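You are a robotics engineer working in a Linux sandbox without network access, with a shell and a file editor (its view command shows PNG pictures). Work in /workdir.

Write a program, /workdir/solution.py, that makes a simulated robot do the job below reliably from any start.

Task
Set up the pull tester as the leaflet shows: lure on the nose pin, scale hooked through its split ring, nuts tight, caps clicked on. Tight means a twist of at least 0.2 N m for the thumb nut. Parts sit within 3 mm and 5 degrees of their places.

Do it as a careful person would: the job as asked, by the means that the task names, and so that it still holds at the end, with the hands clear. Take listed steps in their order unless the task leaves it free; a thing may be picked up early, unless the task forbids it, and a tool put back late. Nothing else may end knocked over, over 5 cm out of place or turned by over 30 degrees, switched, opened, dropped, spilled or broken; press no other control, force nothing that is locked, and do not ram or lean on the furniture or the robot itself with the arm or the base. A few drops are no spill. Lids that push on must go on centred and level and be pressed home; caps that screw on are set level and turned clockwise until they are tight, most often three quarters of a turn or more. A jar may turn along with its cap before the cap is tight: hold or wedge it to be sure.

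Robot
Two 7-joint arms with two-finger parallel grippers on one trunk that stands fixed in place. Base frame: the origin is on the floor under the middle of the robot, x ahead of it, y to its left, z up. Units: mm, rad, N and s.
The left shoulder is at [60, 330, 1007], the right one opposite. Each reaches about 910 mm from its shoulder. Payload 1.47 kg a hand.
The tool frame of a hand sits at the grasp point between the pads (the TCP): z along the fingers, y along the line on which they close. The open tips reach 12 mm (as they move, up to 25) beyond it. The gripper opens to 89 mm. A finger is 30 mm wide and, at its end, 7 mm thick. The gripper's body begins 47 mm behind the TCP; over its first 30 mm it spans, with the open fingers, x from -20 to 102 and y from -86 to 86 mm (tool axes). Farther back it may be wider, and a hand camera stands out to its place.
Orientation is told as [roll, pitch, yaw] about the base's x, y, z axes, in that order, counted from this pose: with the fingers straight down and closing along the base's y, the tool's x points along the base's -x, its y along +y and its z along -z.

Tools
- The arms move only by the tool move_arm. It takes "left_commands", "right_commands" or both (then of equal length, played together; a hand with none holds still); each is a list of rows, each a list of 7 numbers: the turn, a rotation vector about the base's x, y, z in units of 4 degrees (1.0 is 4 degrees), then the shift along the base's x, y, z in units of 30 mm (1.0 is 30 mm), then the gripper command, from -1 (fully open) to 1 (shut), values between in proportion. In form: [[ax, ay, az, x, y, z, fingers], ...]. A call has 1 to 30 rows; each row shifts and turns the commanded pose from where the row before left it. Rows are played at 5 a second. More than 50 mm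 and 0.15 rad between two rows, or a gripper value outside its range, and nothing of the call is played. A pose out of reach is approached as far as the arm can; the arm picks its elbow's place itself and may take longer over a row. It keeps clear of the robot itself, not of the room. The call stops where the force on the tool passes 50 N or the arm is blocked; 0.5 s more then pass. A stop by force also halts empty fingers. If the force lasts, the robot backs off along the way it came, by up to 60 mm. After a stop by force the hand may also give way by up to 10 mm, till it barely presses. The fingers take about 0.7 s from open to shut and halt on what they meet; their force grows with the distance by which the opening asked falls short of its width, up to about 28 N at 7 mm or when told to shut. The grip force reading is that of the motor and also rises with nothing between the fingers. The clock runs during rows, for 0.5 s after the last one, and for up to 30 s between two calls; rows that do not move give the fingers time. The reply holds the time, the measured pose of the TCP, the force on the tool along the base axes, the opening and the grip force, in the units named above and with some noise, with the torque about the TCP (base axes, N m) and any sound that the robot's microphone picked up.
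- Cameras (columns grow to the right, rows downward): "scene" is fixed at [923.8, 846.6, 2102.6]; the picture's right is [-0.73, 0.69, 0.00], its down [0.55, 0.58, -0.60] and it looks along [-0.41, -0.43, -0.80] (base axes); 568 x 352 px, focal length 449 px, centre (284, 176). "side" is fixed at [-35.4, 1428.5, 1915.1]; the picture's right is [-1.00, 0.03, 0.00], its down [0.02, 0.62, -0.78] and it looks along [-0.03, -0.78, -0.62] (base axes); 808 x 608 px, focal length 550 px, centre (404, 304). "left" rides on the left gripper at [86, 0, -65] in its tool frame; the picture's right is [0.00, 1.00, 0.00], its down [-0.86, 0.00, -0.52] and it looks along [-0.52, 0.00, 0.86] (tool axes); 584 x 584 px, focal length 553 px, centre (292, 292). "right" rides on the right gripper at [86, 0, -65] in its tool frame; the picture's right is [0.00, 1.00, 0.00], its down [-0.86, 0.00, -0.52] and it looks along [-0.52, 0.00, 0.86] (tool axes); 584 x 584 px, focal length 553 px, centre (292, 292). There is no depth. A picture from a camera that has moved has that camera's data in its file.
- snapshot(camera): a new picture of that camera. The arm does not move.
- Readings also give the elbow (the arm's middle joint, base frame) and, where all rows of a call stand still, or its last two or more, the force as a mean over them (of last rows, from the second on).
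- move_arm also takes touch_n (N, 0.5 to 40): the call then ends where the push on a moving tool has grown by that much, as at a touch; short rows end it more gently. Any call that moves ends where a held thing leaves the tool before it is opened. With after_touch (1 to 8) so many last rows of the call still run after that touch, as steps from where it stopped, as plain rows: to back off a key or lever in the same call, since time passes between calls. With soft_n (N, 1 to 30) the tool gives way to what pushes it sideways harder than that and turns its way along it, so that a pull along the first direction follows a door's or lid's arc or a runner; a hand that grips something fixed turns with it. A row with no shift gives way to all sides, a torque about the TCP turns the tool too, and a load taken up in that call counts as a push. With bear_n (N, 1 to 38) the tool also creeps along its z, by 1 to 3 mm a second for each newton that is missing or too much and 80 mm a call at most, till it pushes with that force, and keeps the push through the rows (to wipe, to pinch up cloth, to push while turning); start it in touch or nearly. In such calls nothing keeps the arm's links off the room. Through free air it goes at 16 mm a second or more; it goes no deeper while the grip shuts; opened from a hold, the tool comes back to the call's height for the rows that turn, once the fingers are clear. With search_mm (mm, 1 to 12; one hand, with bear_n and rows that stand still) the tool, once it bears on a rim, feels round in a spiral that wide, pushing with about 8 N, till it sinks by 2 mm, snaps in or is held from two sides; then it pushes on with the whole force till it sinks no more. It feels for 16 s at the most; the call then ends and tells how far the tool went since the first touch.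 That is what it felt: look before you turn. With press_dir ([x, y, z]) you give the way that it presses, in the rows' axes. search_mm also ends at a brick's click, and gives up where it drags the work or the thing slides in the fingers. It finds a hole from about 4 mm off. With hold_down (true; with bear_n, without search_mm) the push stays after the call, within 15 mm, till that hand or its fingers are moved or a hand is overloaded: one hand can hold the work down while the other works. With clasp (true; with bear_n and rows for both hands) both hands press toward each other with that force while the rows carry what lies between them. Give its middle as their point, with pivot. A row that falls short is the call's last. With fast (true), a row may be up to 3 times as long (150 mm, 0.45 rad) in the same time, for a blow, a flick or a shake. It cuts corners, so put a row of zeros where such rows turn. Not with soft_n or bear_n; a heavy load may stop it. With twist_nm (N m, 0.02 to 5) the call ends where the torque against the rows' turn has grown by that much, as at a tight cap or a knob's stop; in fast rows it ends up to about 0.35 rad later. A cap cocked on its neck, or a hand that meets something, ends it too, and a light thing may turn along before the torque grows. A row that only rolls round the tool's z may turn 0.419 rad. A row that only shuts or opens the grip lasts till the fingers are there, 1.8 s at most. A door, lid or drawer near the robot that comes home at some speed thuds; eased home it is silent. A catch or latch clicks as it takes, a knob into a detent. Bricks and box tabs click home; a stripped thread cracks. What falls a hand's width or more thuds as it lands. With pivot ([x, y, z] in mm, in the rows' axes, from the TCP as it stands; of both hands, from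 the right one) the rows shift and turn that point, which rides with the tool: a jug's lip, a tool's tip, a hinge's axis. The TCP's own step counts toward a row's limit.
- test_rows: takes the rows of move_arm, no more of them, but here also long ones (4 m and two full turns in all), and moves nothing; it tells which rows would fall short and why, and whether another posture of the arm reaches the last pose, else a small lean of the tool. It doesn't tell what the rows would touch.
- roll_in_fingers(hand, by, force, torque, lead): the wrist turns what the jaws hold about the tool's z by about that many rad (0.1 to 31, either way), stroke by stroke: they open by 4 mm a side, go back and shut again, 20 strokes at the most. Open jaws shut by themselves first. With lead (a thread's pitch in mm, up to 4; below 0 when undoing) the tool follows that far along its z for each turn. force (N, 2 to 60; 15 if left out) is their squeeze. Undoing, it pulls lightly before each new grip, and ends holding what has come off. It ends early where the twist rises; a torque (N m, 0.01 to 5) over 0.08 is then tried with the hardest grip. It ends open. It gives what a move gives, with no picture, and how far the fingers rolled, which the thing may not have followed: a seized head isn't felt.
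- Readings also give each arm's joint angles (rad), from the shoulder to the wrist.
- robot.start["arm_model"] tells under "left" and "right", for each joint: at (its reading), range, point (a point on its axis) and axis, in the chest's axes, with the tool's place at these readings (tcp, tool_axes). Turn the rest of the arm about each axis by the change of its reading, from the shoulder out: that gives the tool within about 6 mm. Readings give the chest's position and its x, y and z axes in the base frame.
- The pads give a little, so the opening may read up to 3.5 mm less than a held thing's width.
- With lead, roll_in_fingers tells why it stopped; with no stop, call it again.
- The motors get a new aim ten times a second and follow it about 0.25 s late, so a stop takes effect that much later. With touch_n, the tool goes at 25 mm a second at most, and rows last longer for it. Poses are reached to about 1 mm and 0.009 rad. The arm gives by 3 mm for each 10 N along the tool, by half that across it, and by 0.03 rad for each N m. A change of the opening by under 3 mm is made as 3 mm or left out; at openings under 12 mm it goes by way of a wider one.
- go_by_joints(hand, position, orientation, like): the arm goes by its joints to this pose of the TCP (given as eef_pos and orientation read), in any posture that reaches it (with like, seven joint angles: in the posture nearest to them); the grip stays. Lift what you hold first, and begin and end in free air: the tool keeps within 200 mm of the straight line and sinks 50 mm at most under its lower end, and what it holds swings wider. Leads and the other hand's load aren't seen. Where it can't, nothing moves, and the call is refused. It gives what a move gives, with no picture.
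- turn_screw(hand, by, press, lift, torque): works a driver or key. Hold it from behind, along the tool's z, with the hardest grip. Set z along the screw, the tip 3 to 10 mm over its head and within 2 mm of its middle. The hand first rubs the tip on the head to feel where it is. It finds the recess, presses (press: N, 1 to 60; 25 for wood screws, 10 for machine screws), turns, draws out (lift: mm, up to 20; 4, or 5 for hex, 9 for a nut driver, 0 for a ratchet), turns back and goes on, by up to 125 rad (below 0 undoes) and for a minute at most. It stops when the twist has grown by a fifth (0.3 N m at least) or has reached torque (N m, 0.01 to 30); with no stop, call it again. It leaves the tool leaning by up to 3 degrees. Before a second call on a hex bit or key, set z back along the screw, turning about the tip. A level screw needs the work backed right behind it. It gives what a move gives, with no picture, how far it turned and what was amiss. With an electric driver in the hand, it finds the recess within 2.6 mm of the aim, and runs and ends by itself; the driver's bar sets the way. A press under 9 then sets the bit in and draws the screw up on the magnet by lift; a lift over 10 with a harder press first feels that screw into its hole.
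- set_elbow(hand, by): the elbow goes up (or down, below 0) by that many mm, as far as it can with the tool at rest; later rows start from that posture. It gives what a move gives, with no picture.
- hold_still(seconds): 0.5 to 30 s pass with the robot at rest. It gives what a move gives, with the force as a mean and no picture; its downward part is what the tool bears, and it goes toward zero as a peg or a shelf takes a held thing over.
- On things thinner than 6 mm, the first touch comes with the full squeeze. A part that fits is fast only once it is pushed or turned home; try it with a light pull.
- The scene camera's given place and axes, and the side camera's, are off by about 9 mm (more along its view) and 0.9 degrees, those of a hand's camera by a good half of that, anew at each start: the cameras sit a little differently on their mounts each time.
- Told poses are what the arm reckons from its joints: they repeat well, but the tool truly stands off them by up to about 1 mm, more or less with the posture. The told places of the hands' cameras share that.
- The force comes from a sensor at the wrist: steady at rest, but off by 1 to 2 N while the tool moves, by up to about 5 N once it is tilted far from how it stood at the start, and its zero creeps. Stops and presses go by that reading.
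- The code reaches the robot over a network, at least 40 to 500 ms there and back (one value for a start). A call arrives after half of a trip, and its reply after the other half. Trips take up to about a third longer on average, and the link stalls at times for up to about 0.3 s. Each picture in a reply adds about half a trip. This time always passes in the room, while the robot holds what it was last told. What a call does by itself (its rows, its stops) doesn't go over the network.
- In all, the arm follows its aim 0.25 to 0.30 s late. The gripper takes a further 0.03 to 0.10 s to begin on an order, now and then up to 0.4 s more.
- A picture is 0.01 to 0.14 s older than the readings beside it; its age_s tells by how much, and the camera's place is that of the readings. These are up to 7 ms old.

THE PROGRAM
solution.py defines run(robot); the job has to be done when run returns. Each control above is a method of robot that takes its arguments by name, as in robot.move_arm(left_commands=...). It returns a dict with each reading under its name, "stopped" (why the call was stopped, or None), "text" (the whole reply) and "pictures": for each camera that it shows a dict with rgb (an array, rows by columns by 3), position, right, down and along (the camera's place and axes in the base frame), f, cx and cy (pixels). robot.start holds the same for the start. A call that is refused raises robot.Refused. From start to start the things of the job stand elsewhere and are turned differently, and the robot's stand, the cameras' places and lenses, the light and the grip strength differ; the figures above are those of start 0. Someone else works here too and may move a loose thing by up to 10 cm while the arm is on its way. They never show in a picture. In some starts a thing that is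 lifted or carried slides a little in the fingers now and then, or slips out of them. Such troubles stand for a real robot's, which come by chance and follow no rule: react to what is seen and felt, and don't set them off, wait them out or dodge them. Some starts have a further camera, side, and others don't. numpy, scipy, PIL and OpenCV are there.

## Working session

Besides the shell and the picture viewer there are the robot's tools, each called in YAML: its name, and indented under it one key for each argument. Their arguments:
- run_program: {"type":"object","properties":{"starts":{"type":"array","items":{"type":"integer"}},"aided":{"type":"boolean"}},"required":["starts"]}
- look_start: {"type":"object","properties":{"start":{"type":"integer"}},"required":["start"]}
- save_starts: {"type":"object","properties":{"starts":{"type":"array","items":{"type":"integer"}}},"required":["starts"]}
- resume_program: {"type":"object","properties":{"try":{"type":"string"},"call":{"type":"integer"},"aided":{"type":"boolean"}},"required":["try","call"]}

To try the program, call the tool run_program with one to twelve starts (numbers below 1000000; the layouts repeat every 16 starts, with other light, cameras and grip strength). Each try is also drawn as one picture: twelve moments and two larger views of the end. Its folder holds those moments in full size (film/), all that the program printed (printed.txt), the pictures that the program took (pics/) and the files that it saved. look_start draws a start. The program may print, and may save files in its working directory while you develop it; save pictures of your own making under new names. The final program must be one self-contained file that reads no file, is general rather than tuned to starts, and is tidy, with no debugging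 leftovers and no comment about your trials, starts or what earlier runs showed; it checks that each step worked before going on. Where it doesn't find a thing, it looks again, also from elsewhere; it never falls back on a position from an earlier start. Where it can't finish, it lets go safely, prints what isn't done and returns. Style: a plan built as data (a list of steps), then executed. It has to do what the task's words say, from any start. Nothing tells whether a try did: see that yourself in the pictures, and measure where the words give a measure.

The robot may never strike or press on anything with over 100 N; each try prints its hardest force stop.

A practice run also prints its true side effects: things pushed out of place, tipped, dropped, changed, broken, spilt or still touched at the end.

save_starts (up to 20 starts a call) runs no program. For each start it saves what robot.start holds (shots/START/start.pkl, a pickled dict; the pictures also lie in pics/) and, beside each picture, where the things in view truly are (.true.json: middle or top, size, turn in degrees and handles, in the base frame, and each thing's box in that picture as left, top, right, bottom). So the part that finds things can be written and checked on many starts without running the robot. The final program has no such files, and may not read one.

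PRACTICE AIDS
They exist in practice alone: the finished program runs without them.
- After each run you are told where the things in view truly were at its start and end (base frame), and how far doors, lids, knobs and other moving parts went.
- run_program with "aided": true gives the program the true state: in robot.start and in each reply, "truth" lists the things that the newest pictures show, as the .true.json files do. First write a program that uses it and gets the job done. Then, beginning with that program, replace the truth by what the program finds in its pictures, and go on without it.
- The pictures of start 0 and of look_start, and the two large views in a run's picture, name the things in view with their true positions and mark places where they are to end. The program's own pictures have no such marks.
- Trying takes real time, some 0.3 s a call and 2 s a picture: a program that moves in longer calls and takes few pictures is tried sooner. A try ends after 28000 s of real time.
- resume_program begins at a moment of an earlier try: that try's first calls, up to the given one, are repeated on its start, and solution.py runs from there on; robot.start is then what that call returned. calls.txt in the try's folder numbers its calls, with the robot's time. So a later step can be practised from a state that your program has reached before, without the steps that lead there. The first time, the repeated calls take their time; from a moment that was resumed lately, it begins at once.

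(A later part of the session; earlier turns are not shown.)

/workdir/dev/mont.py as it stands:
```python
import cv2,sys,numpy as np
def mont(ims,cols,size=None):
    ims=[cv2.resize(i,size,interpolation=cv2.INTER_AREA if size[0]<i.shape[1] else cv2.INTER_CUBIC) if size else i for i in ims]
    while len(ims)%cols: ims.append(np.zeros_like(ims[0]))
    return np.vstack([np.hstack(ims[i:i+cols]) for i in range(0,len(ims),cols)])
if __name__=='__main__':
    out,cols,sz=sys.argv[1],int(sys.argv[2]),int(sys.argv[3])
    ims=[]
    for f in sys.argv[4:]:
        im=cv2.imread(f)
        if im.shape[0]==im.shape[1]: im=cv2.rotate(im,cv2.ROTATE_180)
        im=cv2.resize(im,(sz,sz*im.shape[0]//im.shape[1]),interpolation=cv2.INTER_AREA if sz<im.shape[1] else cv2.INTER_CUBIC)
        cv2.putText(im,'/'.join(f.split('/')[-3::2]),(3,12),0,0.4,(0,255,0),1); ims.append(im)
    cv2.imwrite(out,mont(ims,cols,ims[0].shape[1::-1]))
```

```bash
cd /workdir; cat > dev/base.py <<'E'
import numpy as np, math, pickle, json, time
from scipy.spatial.transform import Rotation as Rot
R0=np.diag([-1.,1.,-1.])
def rpy2R(o): return Rot.from_euler('xyz',o).as_matrix()@R0
def R2rpy(R): return Rot.from_matrix(R@R0.T).as_euler('xyz')
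def unit(v): v=np.asarray(v,float); return v/np.linalg.norm(v,axis=-1,keepdims=True)
def rv(v): return Rot.from_rotvec(v).as_matrix()
SH={'left':np.array([60,330,1007.]),'right':np.array([60,-330,1007.])}
SG={'left':-1,'right':1}
JP=np.array([[0,0,0],[0,0,0],[0,0,293],[52.5,0,293],[-25,0,635.5],[-25,0,635.5],[-101,0,732.5],[-101,0,882.3]])
def fk(h,q):
    R=np.eye(3); p=SH[h].copy()
    for i in range(7):
        R=R@rv(np.array([0,0,SG[h]*q[i]]) if i%2==0 else np.array([0,q[i],0]))
        p=p+R@(JP[i+1]-JP[i])
    return p,R@np.diag([-1.,-1,1])
LA,LB=np.hypot(52.5,293),np.hypot(77.5,342.5); AA,AB=np.arctan2(52.5,293),np.arctan2(77.5,342.5)
def ik(h,p,R):
    z=R[:,2]; F=np.asarray(p)-246.8*z-SH[h]; f=unit(F)
    for _ in range(12):
        u=-unit(f-(f@z)*z); W=F+76*u; d=np.linalg.norm(W); dc=min(d,LA+LB-.01)
        az=np.arctan2(W[1],W[0]); el=np.arctan2(np.hypot(W[0],W[1]),W[2])
        a=np.arccos((LA**2+dc**2-LB**2)/(2*LA*dc)); b=np.arccos(np.clip((LB**2+dc**2-LA**2)/(2*LB*dc),-1,1))
        q2=el-a-AA; t=el+b+AB
        f=np.array([np.sin(t)*np.cos(az),np.sin(t)*np.sin(az),np.cos(t)])
    a4=np.array([-np.sin(az),np.cos(az),0]); a6=np.cross(z,u)
    q5=np.arctan2(np.cross(a4,a6)@f,a4@a6); q6=np.arccos(f@z)
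    q7=np.arctan2(np.cross(-u,R[:,0])@z,-u@R[:,0])
    s=SG[h]
    return np.array([s*az,q2,0,t-q2,s*q5,q6,s*q7]),d
def okik(h,p,R,dmax=640):
    q,d=ik(h,p,R)
    return d<dmax and abs(q[6])<2.85 and 0.3<q[5]<2.6 and abs(q[4])<2
def toolR(yaw,tilt=0,taz=0):
    """yaw about vertical, then lean so that the fingers point toward azimuth taz"""
    return rv(tilt*np.array([np.sin(taz),-np.cos(taz),0]))@rv([0,0,yaw])@R0
CAMP=np.array([86,0,-65.]); CAMA=unit([-0.516,0,0.8565])
class Bot:
    def __init__(s,robot):
        s.r=robot; s.last=robot.start; s.g={'left':-1,'right':-1}; s.log=[]
    def pose(s,h):
        return np.array(s.last[h+'_eef_pos'],float), rpy2R(s.last[h+'_orientation'])
    def path(s,h,poses,g=None,step=45,rstep=0.14,**kw):
        if g is not None: s.g[h]=g
        p0,Rc=s.pose(h); rows=[]
        for p,R in poses:
            d=np.array(p,float)-p0; w=Rot.from_matrix(R@Rc.T).as_rotvec()
            n=max(1,int(math.ceil(max(np.linalg.norm(d)/step,np.linalg.norm(w)/rstep))))
            rows+=[list(w/n/math.radians(4))+list(d/n/30)+[s.g[h]]]*n
            p0,Rc=np.array(p,float),R
        while rows:
            s.last=s.r.move_arm(**{h+'_commands':rows[:30]},**kw); rows=rows[30:]
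            if s.last['stopped']: break
        return s.last
    def go(s,h,p,R,**kw): return s.path(h,[(p,R)],**kw)
    def jgo(s,h,p,R,zmin=880,**kw):
        p0,Rc=s.pose(h); q0,_=ik(h,p0,Rc); q1,_=ik(h,p,R)
        qa=s.last[h+'_joint angles'][6]; q0[6]+=2*np.pi*np.round((qa-q0[6])/2/np.pi)
        pa,Ra=fk(h,q0)
        L=0;A=0
        for t in np.linspace(0,1,11)[1:]:
            pb,Rb=fk(h,q0+(q1-q0)*t); L=max(L,np.linalg.norm(pb-pa)); A=max(A,Rot.from_matrix(Rb@Ra.T).magnitude()); pa,Ra=pb,Rb
        n=max(1,int(np.ceil(max(L*10/42,A*10/0.135))))
        ps=[fk(h,q0+(q1-q0)*t) for t in np.linspace(0,1,n+1)[1:]]
        zm=min(zmin,p0[2],p[2])
        for pp,_ in ps: pp[2]=max(pp[2],zm)
        return s.path(h,ps,**kw)
    def grip(s,h,w):
        s.g[h]=float(np.clip(1-2*w/89,-1,1))
        s.last=s.r.move_arm(**{h+'_commands':[[0]*6+[s.g[h]]]}); return s.last
    def snap(s,c,tag=''):
        r=s.r.snapshot(camera=c); pic=dict(r['pictures'][c])
        rec=dict(cam=c,pic=pic,tag=tag,read={k:v for k,v in r.items() if k not in('pictures','text')})
        s.log.append(rec); s.last=r; return rec
    def save(s): pickle.dump(s.log,open('log.pkl','wb'))
    def view(s,h,target,dist,yaw,tilt,taz,tag='',zmin=850):
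        R=toolR(yaw,tilt,taz)
        dirn=R@unit(CAMA+np.array([0.1,0,0.06])*-1)
        p=np.array(target)-dist*dirn-R@CAMP
        if p[2]<zmin: p=p-dirn*(zmin-p[2])/-dirn[2]
        if not okik(h,p,R): print('skip',tag,p.round(),ik(h,p,R)); return
        r=s.jgo(h,p,R); pp,RR=s.pose(h)
        print(tag,'err',(pp-p).round(1),Rot.from_matrix(RR@R.T).as_rotvec().round(3),'q',r[h+'_joint angles'],ik(h,p,R)[0].round(2),r['stopped'],[l for l in r['text'].split('\n') if 'reach' in l or 'short' in l])
        return s.snap(h,tag)
E
cat > dev/t1.py <<'E'
from base import *
for s in range(6):
    d=pickle.load(open(f'../shots/{s}/start.pkl','rb'))
    for h in('left','right'):
        p,R=fk(h,d[h+'_joint angles']); print(p.round(1),d[h+'_eef_pos'],R2rpy(R).round(3))
        q,dd=ik(h,p,R); p2,R2=fk(h,q); print('   ',q.round(2),d[h+'_joint angles'],(p2-p).round(2),Rot.from_matrix(R2@R.T).magnitude().round(4))
        pic=d['pictures'][h]; pp,RR=np.array(d[h+'_eef_pos']),rpy2R(d[h+'_orientation'])
        print('    cam',(RR.T@(pic['position']-pp)).round(1),(RR.T@pic['along']).round(4),(RR.T@pic['right']).round(4))
R=toolR(1,0.5,1.0); q,dd=ik('left',[700,100,800],R); print(q,fk('left',q),R)
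E
cd dev; python3 t1.py
```

```text
[ 411.2  210.8 1023.1] [411.4, 210.8, 1023.4] [-0.001  0.002  0.003]Traceback (most recent call last):
  File "/workdir/dev/t1.py", line 6, in <module>
    q,dd=ik(h,p,R); p2,R2=fk(h,q); print('   ',q.round(2),d[h+'_joint angles'],(p2-p).round(2),Rot.from_matrix(R2@R.T).magnitude().round(4))
                                                                                               ^^^^^^^^^^^^^^^^^^^^^^^^^^^^^^^^^^^^^^^^^
AttributeError: 'float' object has no attribute 'round'
```

```bash
cd /workdir/dev; sed -i 's/Rot.from_matrix(R2@R.T).magnitude().round(4)/round(Rot.from_matrix(R2@R.T).magnitude(),4)/' t1.py; python3 t1.py
```

```text
[ 411.2  210.8 1023.1] [411.4, 210.8, 1023.4] [-0.001  0.002  0.003]
    [ 0.33 -0.36  0.    2.24  0.    1.27 -2.81] [0.661, -0.379, -0.286, 2.238, -0.108, 1.272, -2.712] [-0. -0.  0.] 0.0
    cam [ 86.3   0.3 -65.1] [-5.160e-01  2.000e-04  8.565e-01] [-2.e-04  1.e+00 -3.e-04]
[ 385.9 -562.1 1097.7] [386.3, -562.5, 1097.5] [-0.    -0.001 -0.   ]
    [-0.62 -0.26  0.    1.94  0.    1.46  2.52] [-0.86, -0.267, 0.204, 1.937, 0.054, 1.466, 2.473] [0. 0. 0.] 0.0
    cam [ 86.8   1.4 -64.4] [-5.164e-01  2.000e-04  8.563e-01] [-4.e-04  1.e+00 -5.e-04]
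[440.6 141.6 993.4] [440.2, 141.2, 993.7] [0.    0.001 0.001]
    [ 0.46 -0.16  0.    2.14  0.    1.17 -2.68] [0.696, -0.169, -0.222, 2.142, -0.04, 1.166, -2.648] [-0. -0.  0.] 0.0
    cam [ 86.5   0.2 -65.2] [-5.175e-01  2.000e-04  8.557e-01] [-3.e-04  1.e+00 -4.e-04]
[ 404.4 -224.5 1085.1] [404.7, -224.7, 1085.3] [ 0.001 -0.001  0.001]
    [ 0.3  -0.4   0.    2.09  0.    1.45 -2.85] [1.363, -0.627, -0.761, 2.072, -0.417, 1.553, -2.429] [-0.  0.  0.] 0.0
    cam [ 87.4   1.1 -64.2] [-5.178e-01 -5.000e-04  8.555e-01] [-1.4e-03  1.0e+00 -2.0e-04]
[ 350.8  175.  1100.4] [350.8, 175.2, 1100.5] [-0.001 -0.001  0.001]
    [ 0.49 -0.5   0.    2.12  0.    1.51 -2.65] [1.051, -0.553, -0.4, 2.119, -0.206, 1.539, -2.429] [-0. -0.  0.] 0.0
    cam [ 86.8   0.2 -65.3] [-5.161e-01 -1.000e-04  8.565e-01] [7.e-04 1.e+00 6.e-04]
[ 373.7 -579.3 1070. ] [373.6, -579.3, 1069.6] [-0.001 -0.002  0.002]
    [-0.67 -0.27  0.    2.02  0.    1.38  2.47] [-0.791, -0.269, 0.103, 2.023, 0.028, 1.384, 2.443] [0. 0. 0.] 0.0
    cam [ 87.9   0.2 -64.2] [-5.173e-01  6.000e-04  8.558e-01] [1.9e-03 1.0e+00 4.0e-04]
[ 377.9  105.  1097.4] [377.3, 104.5, 1097.6] [ 0.001 -0.     0.002]
    [ 0.62 -0.3   0.    1.97 -0.    1.47 -2.52] [0.757, -0.298, -0.117, 1.97, -0.035, 1.468, -2.491] [0. 0. 0.] 0.0
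    cam [ 86.    0.3 -64.8] [-5.181e-01  8.000e-04  8.553e-01] [-2.e-04  1.e+00 -1.e-03]
[ 416.1 -202.7 1072.1] [416.4, -202.2, 1072.4] [-0.001  0.001 -0.001]
    [ 0.34 -0.34  0.    2.08 -0.    1.4  -2.8 ] [1.401, -0.55, -0.803, 2.063, -0.387, 1.489, -2.429] [ 0. -0.  0.] 0.0
    cam [ 85.4  -0.1 -64.3] [-0.5189  0.0009  0.8549] [ 5.e-04  1.e+00 -7.e-04]
[ 441.1  441.6 1071.3] [441.1, 441.7, 1071.1] [-0.002 -0.002  0.002]
    [-0.29 -0.28  0.    2.03  0.    1.39  2.86] [-0.991, -0.346, 0.588, 2.025, 0.194, 1.41, 2.681] [ 0. -0.  0.] 0.0
    cam [ 86.3  -0.  -65.2] [-5.159e-01 -2.000e-04  8.567e-01] [0.0012 1.     0.001 ]
[ 462.3   25.6 1028.5] [462.0, 25.5, 1028.3] [ 0.001 -0.001  0.   ]
    [ 0.72  0.2   0.    1.62  0.    1.32 -2.42] [0.581, 0.202, 0.161, 1.618, -0.033, 1.323, -2.395] [-0.  0.  0.] 0.0
    cam [ 85.7   0.8 -64.2] [-0.5164 -0.0011  0.8564] [3.0e-04 1.0e+00 1.6e-03]
[ 363.7  286.2 1092.5] [363.8, 285.9, 1092.6] [ 0.001  0.    -0.   ]
    [ 0.14 -0.58  0.    2.2  -0.    1.51 -3.  ] [1.4, -0.944, -0.714, 2.154, -0.571, 1.761, -2.332] [0. 0. 0.] 0.0
    cam [ 86.4   0.3 -65.1] [-5.161e-01 -6.000e-04  8.565e-01] [2.e-04 1.e+00 7.e-04]
[ 381.7  -85.1 1083.7] [381.5, -84.8, 1084.3] [-0.     0.003  0.   ]
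    [ 0.65 -0.25  0.    1.97  0.    1.43 -2.49] [0.81, -0.251, -0.138, 1.965, -0.033, 1.428, -2.461] [-0.  0.  0.] 0.0
    cam [ 87.3   0.7 -64.7] [-5.162e-01 -4.000e-04  8.565e-01] [2.e-04 1.e+00 5.e-04]
[ 0.48678981  0.89961141  0.          1.25147402 -0.59106411  1.0300326
 -1.33381617] (array([700.00000019, 100.00000017, 800.00000013]), array([[-4.74159881e-01, -8.41470985e-01,  2.59034725e-01],
       [-7.38460263e-01,  5.40302305e-01,  4.03422681e-01],
       [-4.79425539e-01, -7.65574249e-10, -8.77582562e-01]])) [[-4.74159882e-01 -8.41470985e-01  2.59034724e-01]
 [-7.38460263e-01  5.40302306e-01  4.03422680e-01]
 [-4.79425539e-01  9.47821636e-20 -8.77582562e-01]]
```

```bash
cd /workdir; cat dev/base.py > solution.py; cat >> solution.py <<'E'
def run(robot):
    b=Bot(robot); pi=np.pi
    b.jgo('right',[380,-450,1080],toolR(0))
    def around(h,tag,t,dist=190,zmin=870):
        az=np.arctan2(t[1]-SH[h][1],t[0]-60)
        for yaw,tilt,taz in [(az+pi,0.45,az),(az+pi/2,0.15,az),(az-pi/2,0.15,az),(az+0.6,0.1,az),(az+pi,0.0,az),(az-0.7,0.35,az-0.7)]:
            b.view(h,t,dist,yaw,tilt,taz,tag,zmin)
    around('left','cradle',[705,350,760])
    around('left','nut',[610,340,760],160,830)
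    around('left','lure',[600,212,760])
    around('left','bedL',[705,200,775],210)
    around('left','bedM',[690,100,775],210)
    around('left','post',[575,90,790])
    b.jgo('left',[380,450,1080],toolR(0))
    around('right','bedR',[705,0,775],210)
    around('right','lever',[660,-176,765],200)
    around('right','scale',[667,-309,755],230)
    around('right','guard',[570,-55,780])
    around('right','cap',[489,-91,748],160,830)
    b.save()
E
```

```text
(no output)
```

run_program:
  starts: [5]
  aided: true

```text
start 5: the program crashed; ended at 18 s after 4 calls; force stops 0; side effects: none; picture: runs/005_start5/film.png
truly, at the start (base frame, mm): lure cradle middle [705.0, 375.0, 758.0], turned -90.0 degrees; striped pike lure middle [600.0, 212.0, 759.0], turned -90.0 degrees; clamp bridge middle [690.0, 306.0, 763.0], turned -90.0 degrees; pull lever middle [660.0, -176.0, 771.0], turned 0.0 degrees; brass spring scale middle [667.0, -309.0, 754.0], turned 7.0 degrees; grooved guard post middle [575.0, 90.0, 780.0], turned -90.0 degrees; grooved guard post middle [499.0, 28.0, 770.0], turned -18.0 degrees; amber guard middle [570.0, -55.0, 781.0], turned -90.0 degrees; thumb nut middle [621.0, 347.0, 757.0], turned -103.0 degrees; thumb nut middle [546.0, 250.0, 757.0], turned -123.0 degrees; pivot cap middle [787.0, -188.0, 748.0], turned -96.0 degrees; peg cap middle [489.0, -91.0, 748.0], turned -130.0 degrees
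truly, at the end (base frame, mm): lure cradle middle [705.0, 375.0, 758.0], turned -90.0 degrees; striped pike lure middle [600.0, 212.0, 759.0], turned -90.0 degrees; clamp bridge middle [690.0, 306.0, 763.0], turned -90.0 degrees; pull lever middle [660.0, -176.0, 771.0], turned 0.0 degrees; brass spring scale middle [667.0, -309.0, 754.0], turned 7.0 degrees; grooved guard post middle [575.0, 90.0, 780.0], turned -90.0 degrees; grooved guard post middle [499.0, 28.0, 770.0], turned -18.0 degrees; amber guard middle [570.0, -55.0, 781.0], turned -90.0 degrees; thumb nut middle [621.0, 347.0, 757.0], turned -103.0 degrees; thumb nut middle [546.0, 250.0, 757.0], turned -123.0 degrees; pull tester bed middle [705.0, 93.0, 782.0], turned -90.0 degrees; tester board middle [645.0, 70.0, 751.0], turned -90.0 degrees; pull tester leaflet middle [905.0, 61.0, 873.0], turned -87.0 degrees
cradle err [ 0.2 -1.1  0.6] [-0.002 -0.002 -0.006] q [2.519, -0.529, -2.517, 1.902, -0.667, 0.412, 0.457] [-0.03  0.43  0.    1.94 -0.    0.32 -0.  ] None []
Traceback (most recent call last):
  File "solution.py", line 92, in run
    around('left','cradle',[705,350,760])
    ~~~~~~^^^^^^^^^^^^^^^^^^^^^^^^^^^^^^^
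  File "solution.py", line 91, in around
    b.view(h,t,dist,yaw,tilt,taz,tag,zmin)
    ~~~~~~^^^^^^^^^^^^^^^^^^^^^^^^^^^^^^^^
  File "solution.py", line 82, in view
    r=s.jgo(h,p,R); pp,RR=s.pose(h)
  File "solution.py", line 57, in jgo
    p0,Rc=s.pose(h); q0,_=ik(h,p0,Rc); q1,_=ik(h,p,R)
          ~~~~~~^^^
  File "solution.py", line 42, in pose
    return np.array(s.last[h+'_eef_pos'],float), rpy2R(s.last[h+'_orientation'])
                    ~~~~~~^^^^^^^^^^^^^^
KeyError: 'left_eef_pos'
```

```bash
cd /workdir; ls runs/*5 | head; 
```

```text
calls.txt
film
film.png
pics
printed.txt
solution.py
```

```bash
cd /workdir; python3 - <<'E'
s=open('dev/base.py').read()
s=s.replace("""        rec=dict(cam=c,pic=pic,tag=tag,read={k:v for k,v in r.items() if k not in('pictures','text')})
        s.log.append(rec); s.last=r; return rec""","""        rec=dict(cam=c,pic=pic,tag=tag,truth=r.get('truth'),read={k:v for k,v in s.last.items() if k not in('pictures','text')})
        if not s.log: print(r.keys(),r['text'])
        s.log.append(rec); return rec""")
s=s.replace("    def jgo(s,h,p,R,zmin=880,**kw):","""    def jgo(s,h,p,R):
        q,_=ik(h,p,R); t=s.last['time']
        try: s.last=s.r.go_by_joints(hand=h,position=list(map(float,p)),orientation=list(map(float,R2rpy(R))),like=list(map(float,q)))
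        except s.r.Refused as e: print('REFUSED',e)
        print('  dt',round(s.last['time']-t,1),s.last['text'].split('\\n')[-1][:200] if 'chest' not in s.last['text'].split('\\n')[-1] else '')
        return s.last
    def jgo2(s,h,p,R,zmin=880,**kw):""")
s=s.replace("        r=s.jgo(h,p,R); pp,RR=s.pose(h)","""        p0,Rc=s.pose(h)
        if p0[2]<900:
            s.go(h,p0-Rc[:,2]*(900-p0[2])-[10,0,0],Rc)
        r=s.jgo(h,p,R); pp,RR=s.pose(h)""")
open('dev/base.py','w').write(s)
t=open('solution.py').read(); open('solution.py','w').write(s+t[t.index('def run(robot)'):])
E
```

```text
(no output)
```

run_program:
  starts: [5]
  aided: true

```text
start 5: the program ran to its end; ended at 372 s after 174 calls; force stops 0; side effects: none; picture: runs/006_start5/film.png
truly, at the start (base frame, mm): lure cradle middle [705.0, 375.0, 758.0], turned -90.0 degrees; striped pike lure middle [600.0, 212.0, 759.0], turned -90.0 degrees; clamp bridge middle [690.0, 306.0, 763.0], turned -90.0 degrees; pull lever middle [660.0, -176.0, 771.0], turned 0.0 degrees; brass spring scale middle [667.0, -309.0, 754.0], turned 7.0 degrees; grooved guard post middle [575.0, 90.0, 780.0], turned -90.0 degrees; grooved guard post middle [499.0, 28.0, 770.0], turned -18.0 degrees; amber guard middle [570.0, -55.0, 781.0], turned -90.0 degrees; thumb nut middle [621.0, 347.0, 757.0], turned -103.0 degrees; thumb nut middle [546.0, 250.0, 757.0], turned -123.0 degrees; pivot cap middle [787.0, -188.0, 748.0], turned -96.0 degrees; peg cap middle [489.0, -91.0, 748.0], turned -130.0 degrees
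truly, at the end (base frame, mm): lure cradle middle [705.0, 375.0, 758.0], turned -90.0 degrees; striped pike lure middle [600.0, 212.0, 759.0], turned -90.0 degrees; clamp bridge middle [690.0, 306.0, 763.0], turned -90.0 degrees; pull lever middle [660.0, -176.0, 771.0], turned 0.0 degrees; brass spring scale middle [667.0, -309.0, 754.0], turned 7.0 degrees; grooved guard post middle [575.0, 90.0, 780.0], turned -90.0 degrees; grooved guard post middle [499.0, 28.0, 770.0], turned -18.0 degrees; amber guard middle [570.0, -55.0, 781.0], turned -90.0 degrees; thumb nut middle [621.0, 347.0, 757.0], turned -103.0 degrees; thumb nut middle [546.0, 250.0, 757.0], turned -123.0 degrees; pivot cap middle [787.0, -188.0, 748.0], turned -96.0 degrees; peg cap middle [489.0, -91.0, 748.0], turned -130.0 degrees; tester board middle [645.0, 70.0, 751.0], turned -90.0 degrees; pull tester bed middle [705.0, 93.0, 782.0], turned -90.0 degrees
3  0.41  0.    1.83 -0.02  0.75 -1.46] None []
  dt 5.5 
scale err [ 0.2 -0.   0.4] [-0.003  0.001  0.003] q [0.033, 0.305, -0.063, 1.969, 0.035, 0.77, 2.454] [-0.03  0.3   0.    1.97  0.01  0.77  2.47] None []
  dt 3.9 
scale err [ 0.2 -0.2 -0. ] [ 0.    -0.002 -0.001] q [0.03, 0.763, 0.007, 1.215, -0.005, 1.162, 0.005] [ 0.03  0.76  0.    1.21  0.    1.17 -0.  ] None []
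  dt 3.3 
scale err [ 0.3 -0.3 -1.2] [0.001 0.001 0.002] q [0.206, 0.168, 0.066, 2.206, -0.515, 0.62, -1.806] [ 0.27  0.16  0.    2.21 -0.5   0.62 -1.82] None []
skip guard [561. -60. 870.] (array([ 4.94525822e-01,  2.38329052e-01,  0.00000000e+00,  2.23259954e+00,
        1.04226151e-16,  2.20664061e-01, -7.51963511e-17]), np.float64(397.20871654232445))
  dt 5.6 
guard err [-0.3  0.2  0.2] [-0.004 -0.002  0.005] q [0.461, 0.328, -0.031, 1.953, 0.026, 0.71, 1.485] [0.43 0.33 0.   1.95 0.01 0.71 1.5 ] None []
  dt 4.4 
guard err [-0.2 -0.1  0. ] [ 0.001 -0.003  0.003] q [0.49, 0.33, 0.073, 1.953, -0.052, 0.707, -1.473] [ 0.56  0.33  0.    1.95 -0.01  0.71 -1.5 ] None []
  dt 5.6 
guard err [ 0.  -0.1 -0.3] [-0.     0.001  0.001] q [0.475, 0.279, -0.023, 2.009, 0.016, 0.756, 2.491] [0.46 0.28 0.   2.01 0.01 0.75 2.5 ] None []
  dt 3.9 
guard err [-0.   0.1 -0.3] [ 0.003 -0.001 -0.001] q [0.483, 0.572, 0.012, 1.536, -0.005, 1.031, 0.003] [0.49 0.57 0.   1.53 0.   1.04 0.  ] None []
  dt 3.2 
guard err [-0.   0.2  0. ] [-0.001 -0.004 -0.003] q [0.606, 0.155, 0.073, 2.224, -0.522, 0.597, -1.845] [ 0.68  0.15  0.    2.22 -0.49  0.59 -1.87] None []
skip cap [479. -97. 830.] (array([ 0.46242705,  0.10917355,  0.        ,  2.57379871, -0.22632962,
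        0.021891  ,  0.18516777]), np.float64(305.49761693646127))
  dt 4.9 
cap err [ 0.1 -0.2 -0.2] [-0.005  0.001  0.002] q [0.494, 0.161, -0.045, 2.328, 0.028, 0.506, 1.487] [0.45 0.16 0.   2.33 0.02 0.5  1.49] None []
  dt 4.4 
cap err [-0.1  0.  -0.1] [-0.003 -0.001  0.002] q [0.517, 0.159, 0.054, 2.33, -0.044, 0.503, -1.475] [ 0.57  0.16  0.    2.33 -0.02  0.5  -1.49] None []
  dt 5.6 
cap err [ 0.   0.  -0.1] [-0.002 -0.001 -0.001] q [0.525, 0.12, -0.054, 2.363, 0.012, 0.557, 2.494] [0.47 0.12 0.   2.36 0.01 0.56 2.5 ] None []
  dt 3.9 
cap err [ 0.1 -0.7 -0.3] [-0.001  0.002  0.001] q [0.503, 0.34, 0.005, 2.023, -0.002, 0.782, -0.002] [ 0.51  0.34  0.    2.02  0.    0.78 -0.  ] None []
  dt 3.0 
cap err [-0.4  0.3  0. ] [-0.003 -0.004  0.001] q [0.504, 0.026, 0.173, 2.52, -0.67, 0.45, -1.686] [ 0.68  0.03  0.    2.52 -0.65  0.45 -1.7 ] None []
```

```bash
cd /workdir; ls runs/006*; 
```

```text
calls.txt
film
film.png
log.pkl
pics
printed.txt
solution.py
```

```bash
cd /workdir; head -c 1500 runs/006_start5/printed.txt; python3 - <<'E'
import pickle,cv2,sys
sys.path.insert(0,'dev')
from mont import mont
L=pickle.load(open('runs/006_start5/log.pkl','rb'))
print([(i,r['tag']) for i,r in enumerate(L)])
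def im(i):
    a=cv2.rotate(L[i]['pic']['rgb'][...,::-1].copy(),cv2.ROTATE_180); cv2.putText(a,str(i),(3,15),0,0.5,(0,255,0),1); return a
for k,tags in enumerate([('cradle',),('nut','lure'),('bedL',),('bedM',),('post','guard'),('bedR',),('lever',),('scale',),('cap',)]):
    ids=[i for i,r in enumerate(L) if r['tag'] in tags]
    cv2.imwrite(f'pics/g_{tags[0]}.png',mont([im(i) for i in ids],3))
E
ls -la --time-style=full-iso runs/006_start5 runs/006_start5/pics | head -30
```

```text
  dt 6.8 
  dt 3.7 
cradle err [-0.4 -0.2 -0.4] [-0.005  0.001  0.002] q [-0.024, 0.431, -0.005, 1.943, 0.016, 0.319, -0.01] [-0.03  0.43  0.    1.94 -0.    0.32 -0.  ] None []
dict_keys(['stopped', 'text', 'taken', 'truth', 'pictures']) taken
  dt 2.7 
cradle err [ 0.5 -0.5 -0.3] [-0.     0.003 -0.001] q [0.035, 0.532, 0.021, 1.641, -0.03, 0.822, -1.471] [ 0.05  0.53  0.    1.65 -0.02  0.82 -1.48] None []
  dt 4.4 
cradle err [ 0.2 -0.4 -0.3] [ 0.002  0.    -0.001] q [-0.091, 0.529, -0.028, 1.648, 0.035, 0.817, 1.466] [-0.11  0.53  0.    1.65  0.02  0.82  1.48] None []
  dt 6.3 
cradle err [ 0.3  0.  -0.6] [-0.003  0.002 -0.001] q [-0.014, 0.435, 0.04, 1.778, -0.024, 0.831, -2.477] [ 0.02  0.43  0.    1.78 -0.01  0.83 -2.48] None []
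  dt 3.9 
cradle err [ 0.1  0.1 -0.4] [-0.002 -0.003  0.002] q [-0.026, 0.937, -0.012, 0.92, 0.01, 1.281, -0.003] [-0.03  0.94  0.    0.91 -0.    1.29 -0.  ] None []
  dt 4.0 
cradle err [ 0.6  0.1 -0.9] [-0.     0.004 -0.002] q [-0.23, 0.288, -0.012, 2.04, 0.471, 0.651, 1.874] [-0.24  0.28  0.    2.05  0.47  0.65  1.88] None []
skip nut [596. 340. 830.] (array([-1.81798151e-02,  2.48592017e-01,  0.00000000e+00,  2.37377264e+00,
       -4.55126536e-14,  6.92279966e-02,  3.86786046e-14]), np.float64(360.4189705399305))
  dt 5.0 
nut err [ 0.2 -0.1 -0.1] [0.003 0.002 0.001] q [-0.005, 0.325, 0.024, 2.093, -0.03, 0.578, -1.51] [ 0.02  0.32  0.    2.09 -0.01  0.57 -1.53] None []
  dt 4.6 
nut err [-0.1 -0.8 -0.4] [-0.003 -0.002 -0.004] q [-0.028, 0.3[(0, 'cradle'), (1, 'cradle'), (2, 'cradle'), (3, 'cradle'), (4, 'cradle'), (5, 'cradle'), (6, 'nut'), (7, 'nut'), (8, 'nut'), (9, 'nut'), (10, 'nut'), (11, 'lure'), (12, 'lure'), (13, 'lure'), (14, 'lure'), (15, 'lure'), (16, 'bedL'), (17, 'bedL'), (18, 'bedL'), (19, 'bedL'), (20, 'bedL'), (21, 'bedL'), (22, 'bedM'), (23, 'bedM'), (24, 'bedM'), (25, 'bedM'), (26, 'bedM'), (27, 'post'), (28, 'post'), (29, 'post'), (30, 'post'), (31, 'post'), (32, 'bedR'), (33, 'bedR'), (34, 'bedR'), (35, 'bedR'), (36, 'bedR'), (37, 'lever'), (38, 'lever'), (39, 'lever'), (40, 'lever'), (41, 'lever'), (42, 'scale'), (43, 'scale'), (44, 'scale'), (45, 'scale'), (46, 'scale'), (47, 'scale'), (48, 'guard'), (49, 'guard'), (50, 'guard'), (51, 'guard'), (52, 'guard'), (53, 'cap'), (54, 'cap'), (55, 'cap'), (56, 'cap'), (57, 'cap')]
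runs/006_start5:
total 59832
drwxr-xr-x 4 agent agent     4096 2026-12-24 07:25:30.771900921 +0000 .
drwxr-xr-x 7 agent agent     4096 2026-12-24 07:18:04.691900921 +0000 ..
-rw-r--r-- 1 agent agent     3741 1970-01-01 00:00:00.000000000 +0000 calls.txt
drwxr-xr-x 2 agent agent     4096 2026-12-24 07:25:30.687900921 +0000 film
-rw-r--r-- 1 agent agent  1550139 1970-01-01 00:00:00.000000000 +0000 film.png
-rw-r--r-- 1 agent agent 59674265 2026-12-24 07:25:08.671900921 +0000 log.pkl
drwxr-xr-x 2 agent agent     4096 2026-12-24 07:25:08.304364094 +0000 pics
-rw-r--r-- 1 agent agent    10982 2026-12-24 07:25:06.384379687 +0000 printed.txt
-rw-r--r-- 1 agent agent     5945 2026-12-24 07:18:04.698331052 +0000 solution.py

runs/006_start5/pics:
total 24352
drwxr-xr-x 2 agent agent   4096 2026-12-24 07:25:08.304364094 +0000 .
drwxr-xr-x 4 agent agent   4096 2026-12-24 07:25:30.771900921 +0000 ..
-rw-r--r-- 1 agent agent    195 1970-01-01 00:00:00.000000000 +0000 000_left.json
-rw-r--r-- 1 agent agent 410513 1970-01-01 00:00:00.000000000 +0000 000_left.png
-rw-r--r-- 1 agent agent    192 1970-01-01 00:00:00.000000000 +0000 000_right.json
-rw-r--r-- 1 agent agent 371385 1970-01-01 00:00:00.000000000 +0000 000_right.png
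-rw-r--r-- 1 agent agent    195 1970-01-01 00:00:00.000000000 +0000 000_scene.json
-rw-r--r-- 1 agent agent 338203 1970-01-01 00:00:00.000000000 +0000 000_scene.png
-rw-r--r-- 1 agent agent    199 1970-01-01 00:00:00.000000000 +0000 000_side.json
-rw-r--r-- 1 agent agent 666031 1970-01-01 00:00:00.000000000 +0000 000_side.png
-rw-r--r-- 1 agent agent    198 1970-01-01 00:00:00.000000000 +0000 004_left.json
-rw-r--r-- 1 agent agent 390759 1970-01-01 00:00:00.000000000 +0000 004_left.png
-rw-r--r-- 1 agent agent    198 1970-01-01 00:00:00.000000000 +0000 008_left.json
-rw-r--r-- 1 agent agent 402179 1970-01-01 00:00:00.000000000 +0000 008_left.png
-rw-r--r-- 1 agent agent    196 1970-01-01 00:00:00.000000000 +0000 012_left.json
-rw-r--r-- 1 agent agent 403321 1970-01-01 00:00:00.000000000 +0000 012_left.png
```

View /workdir/pics/g_cradle.png

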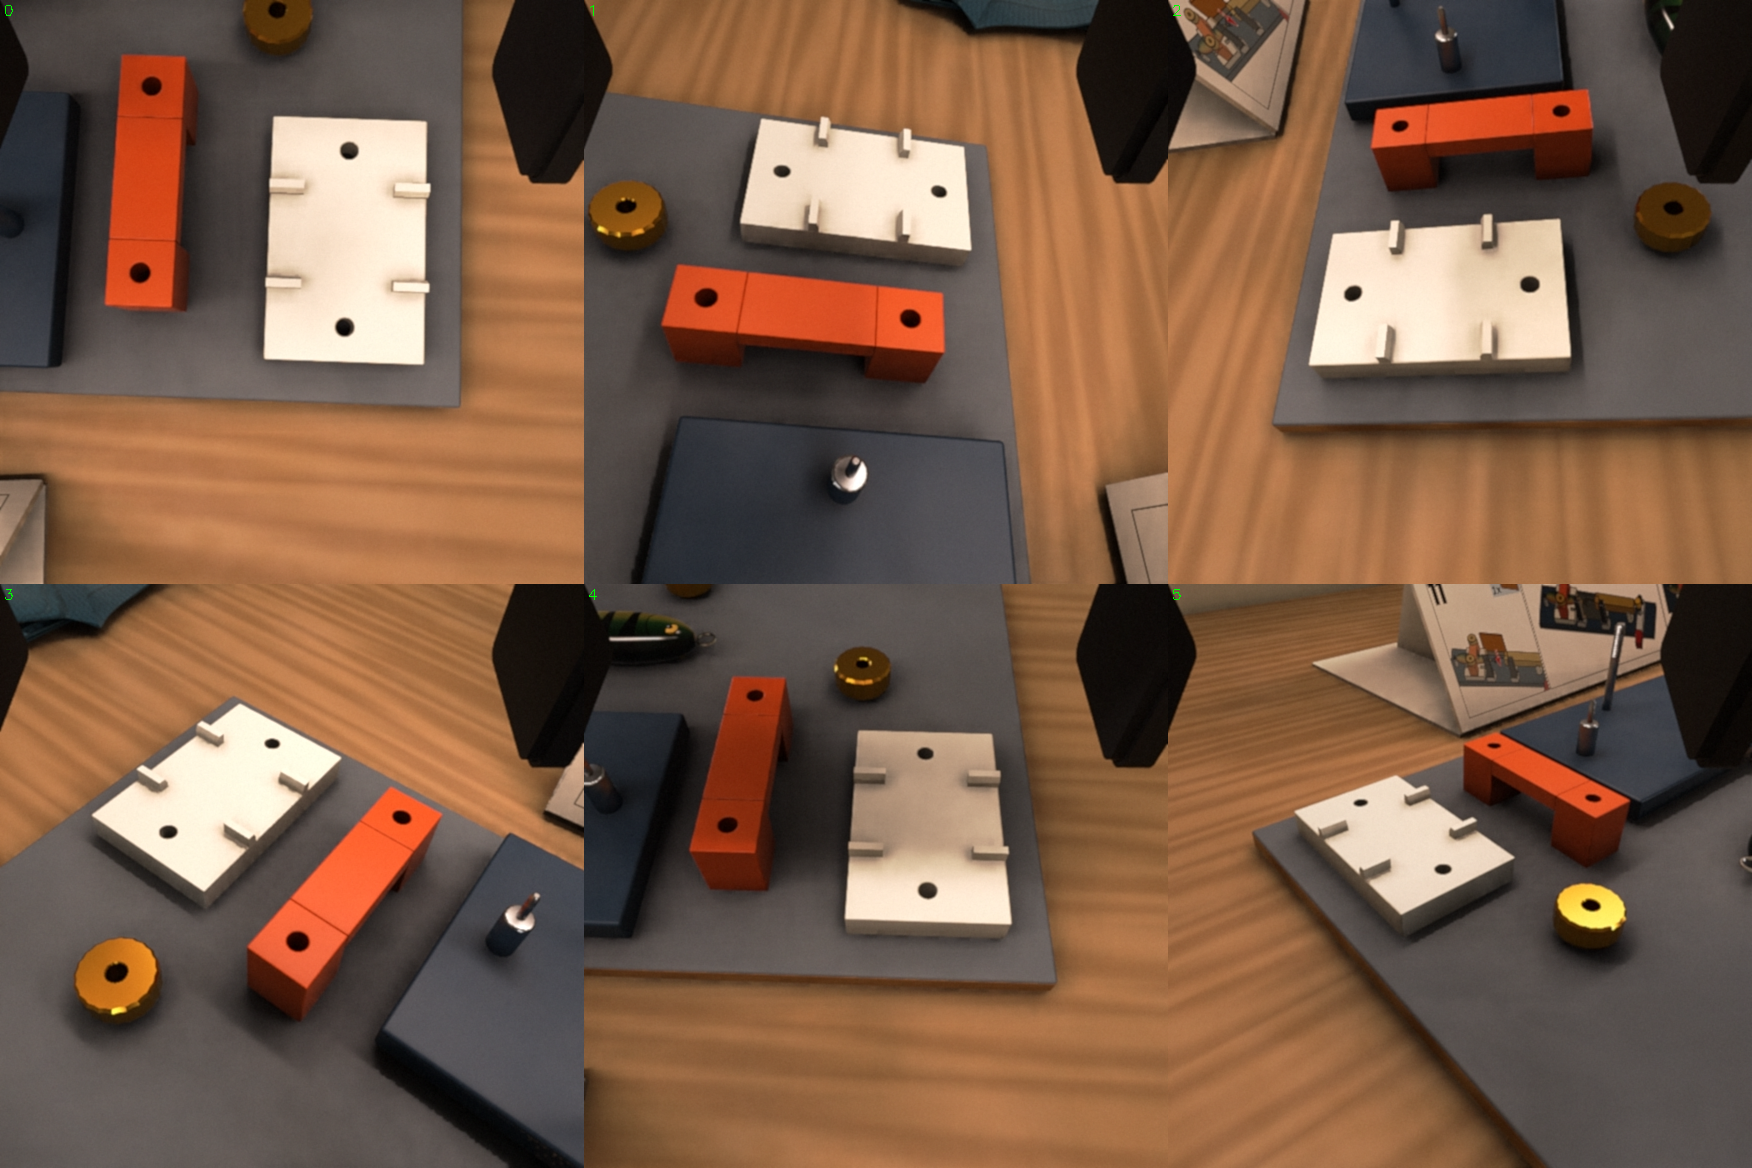

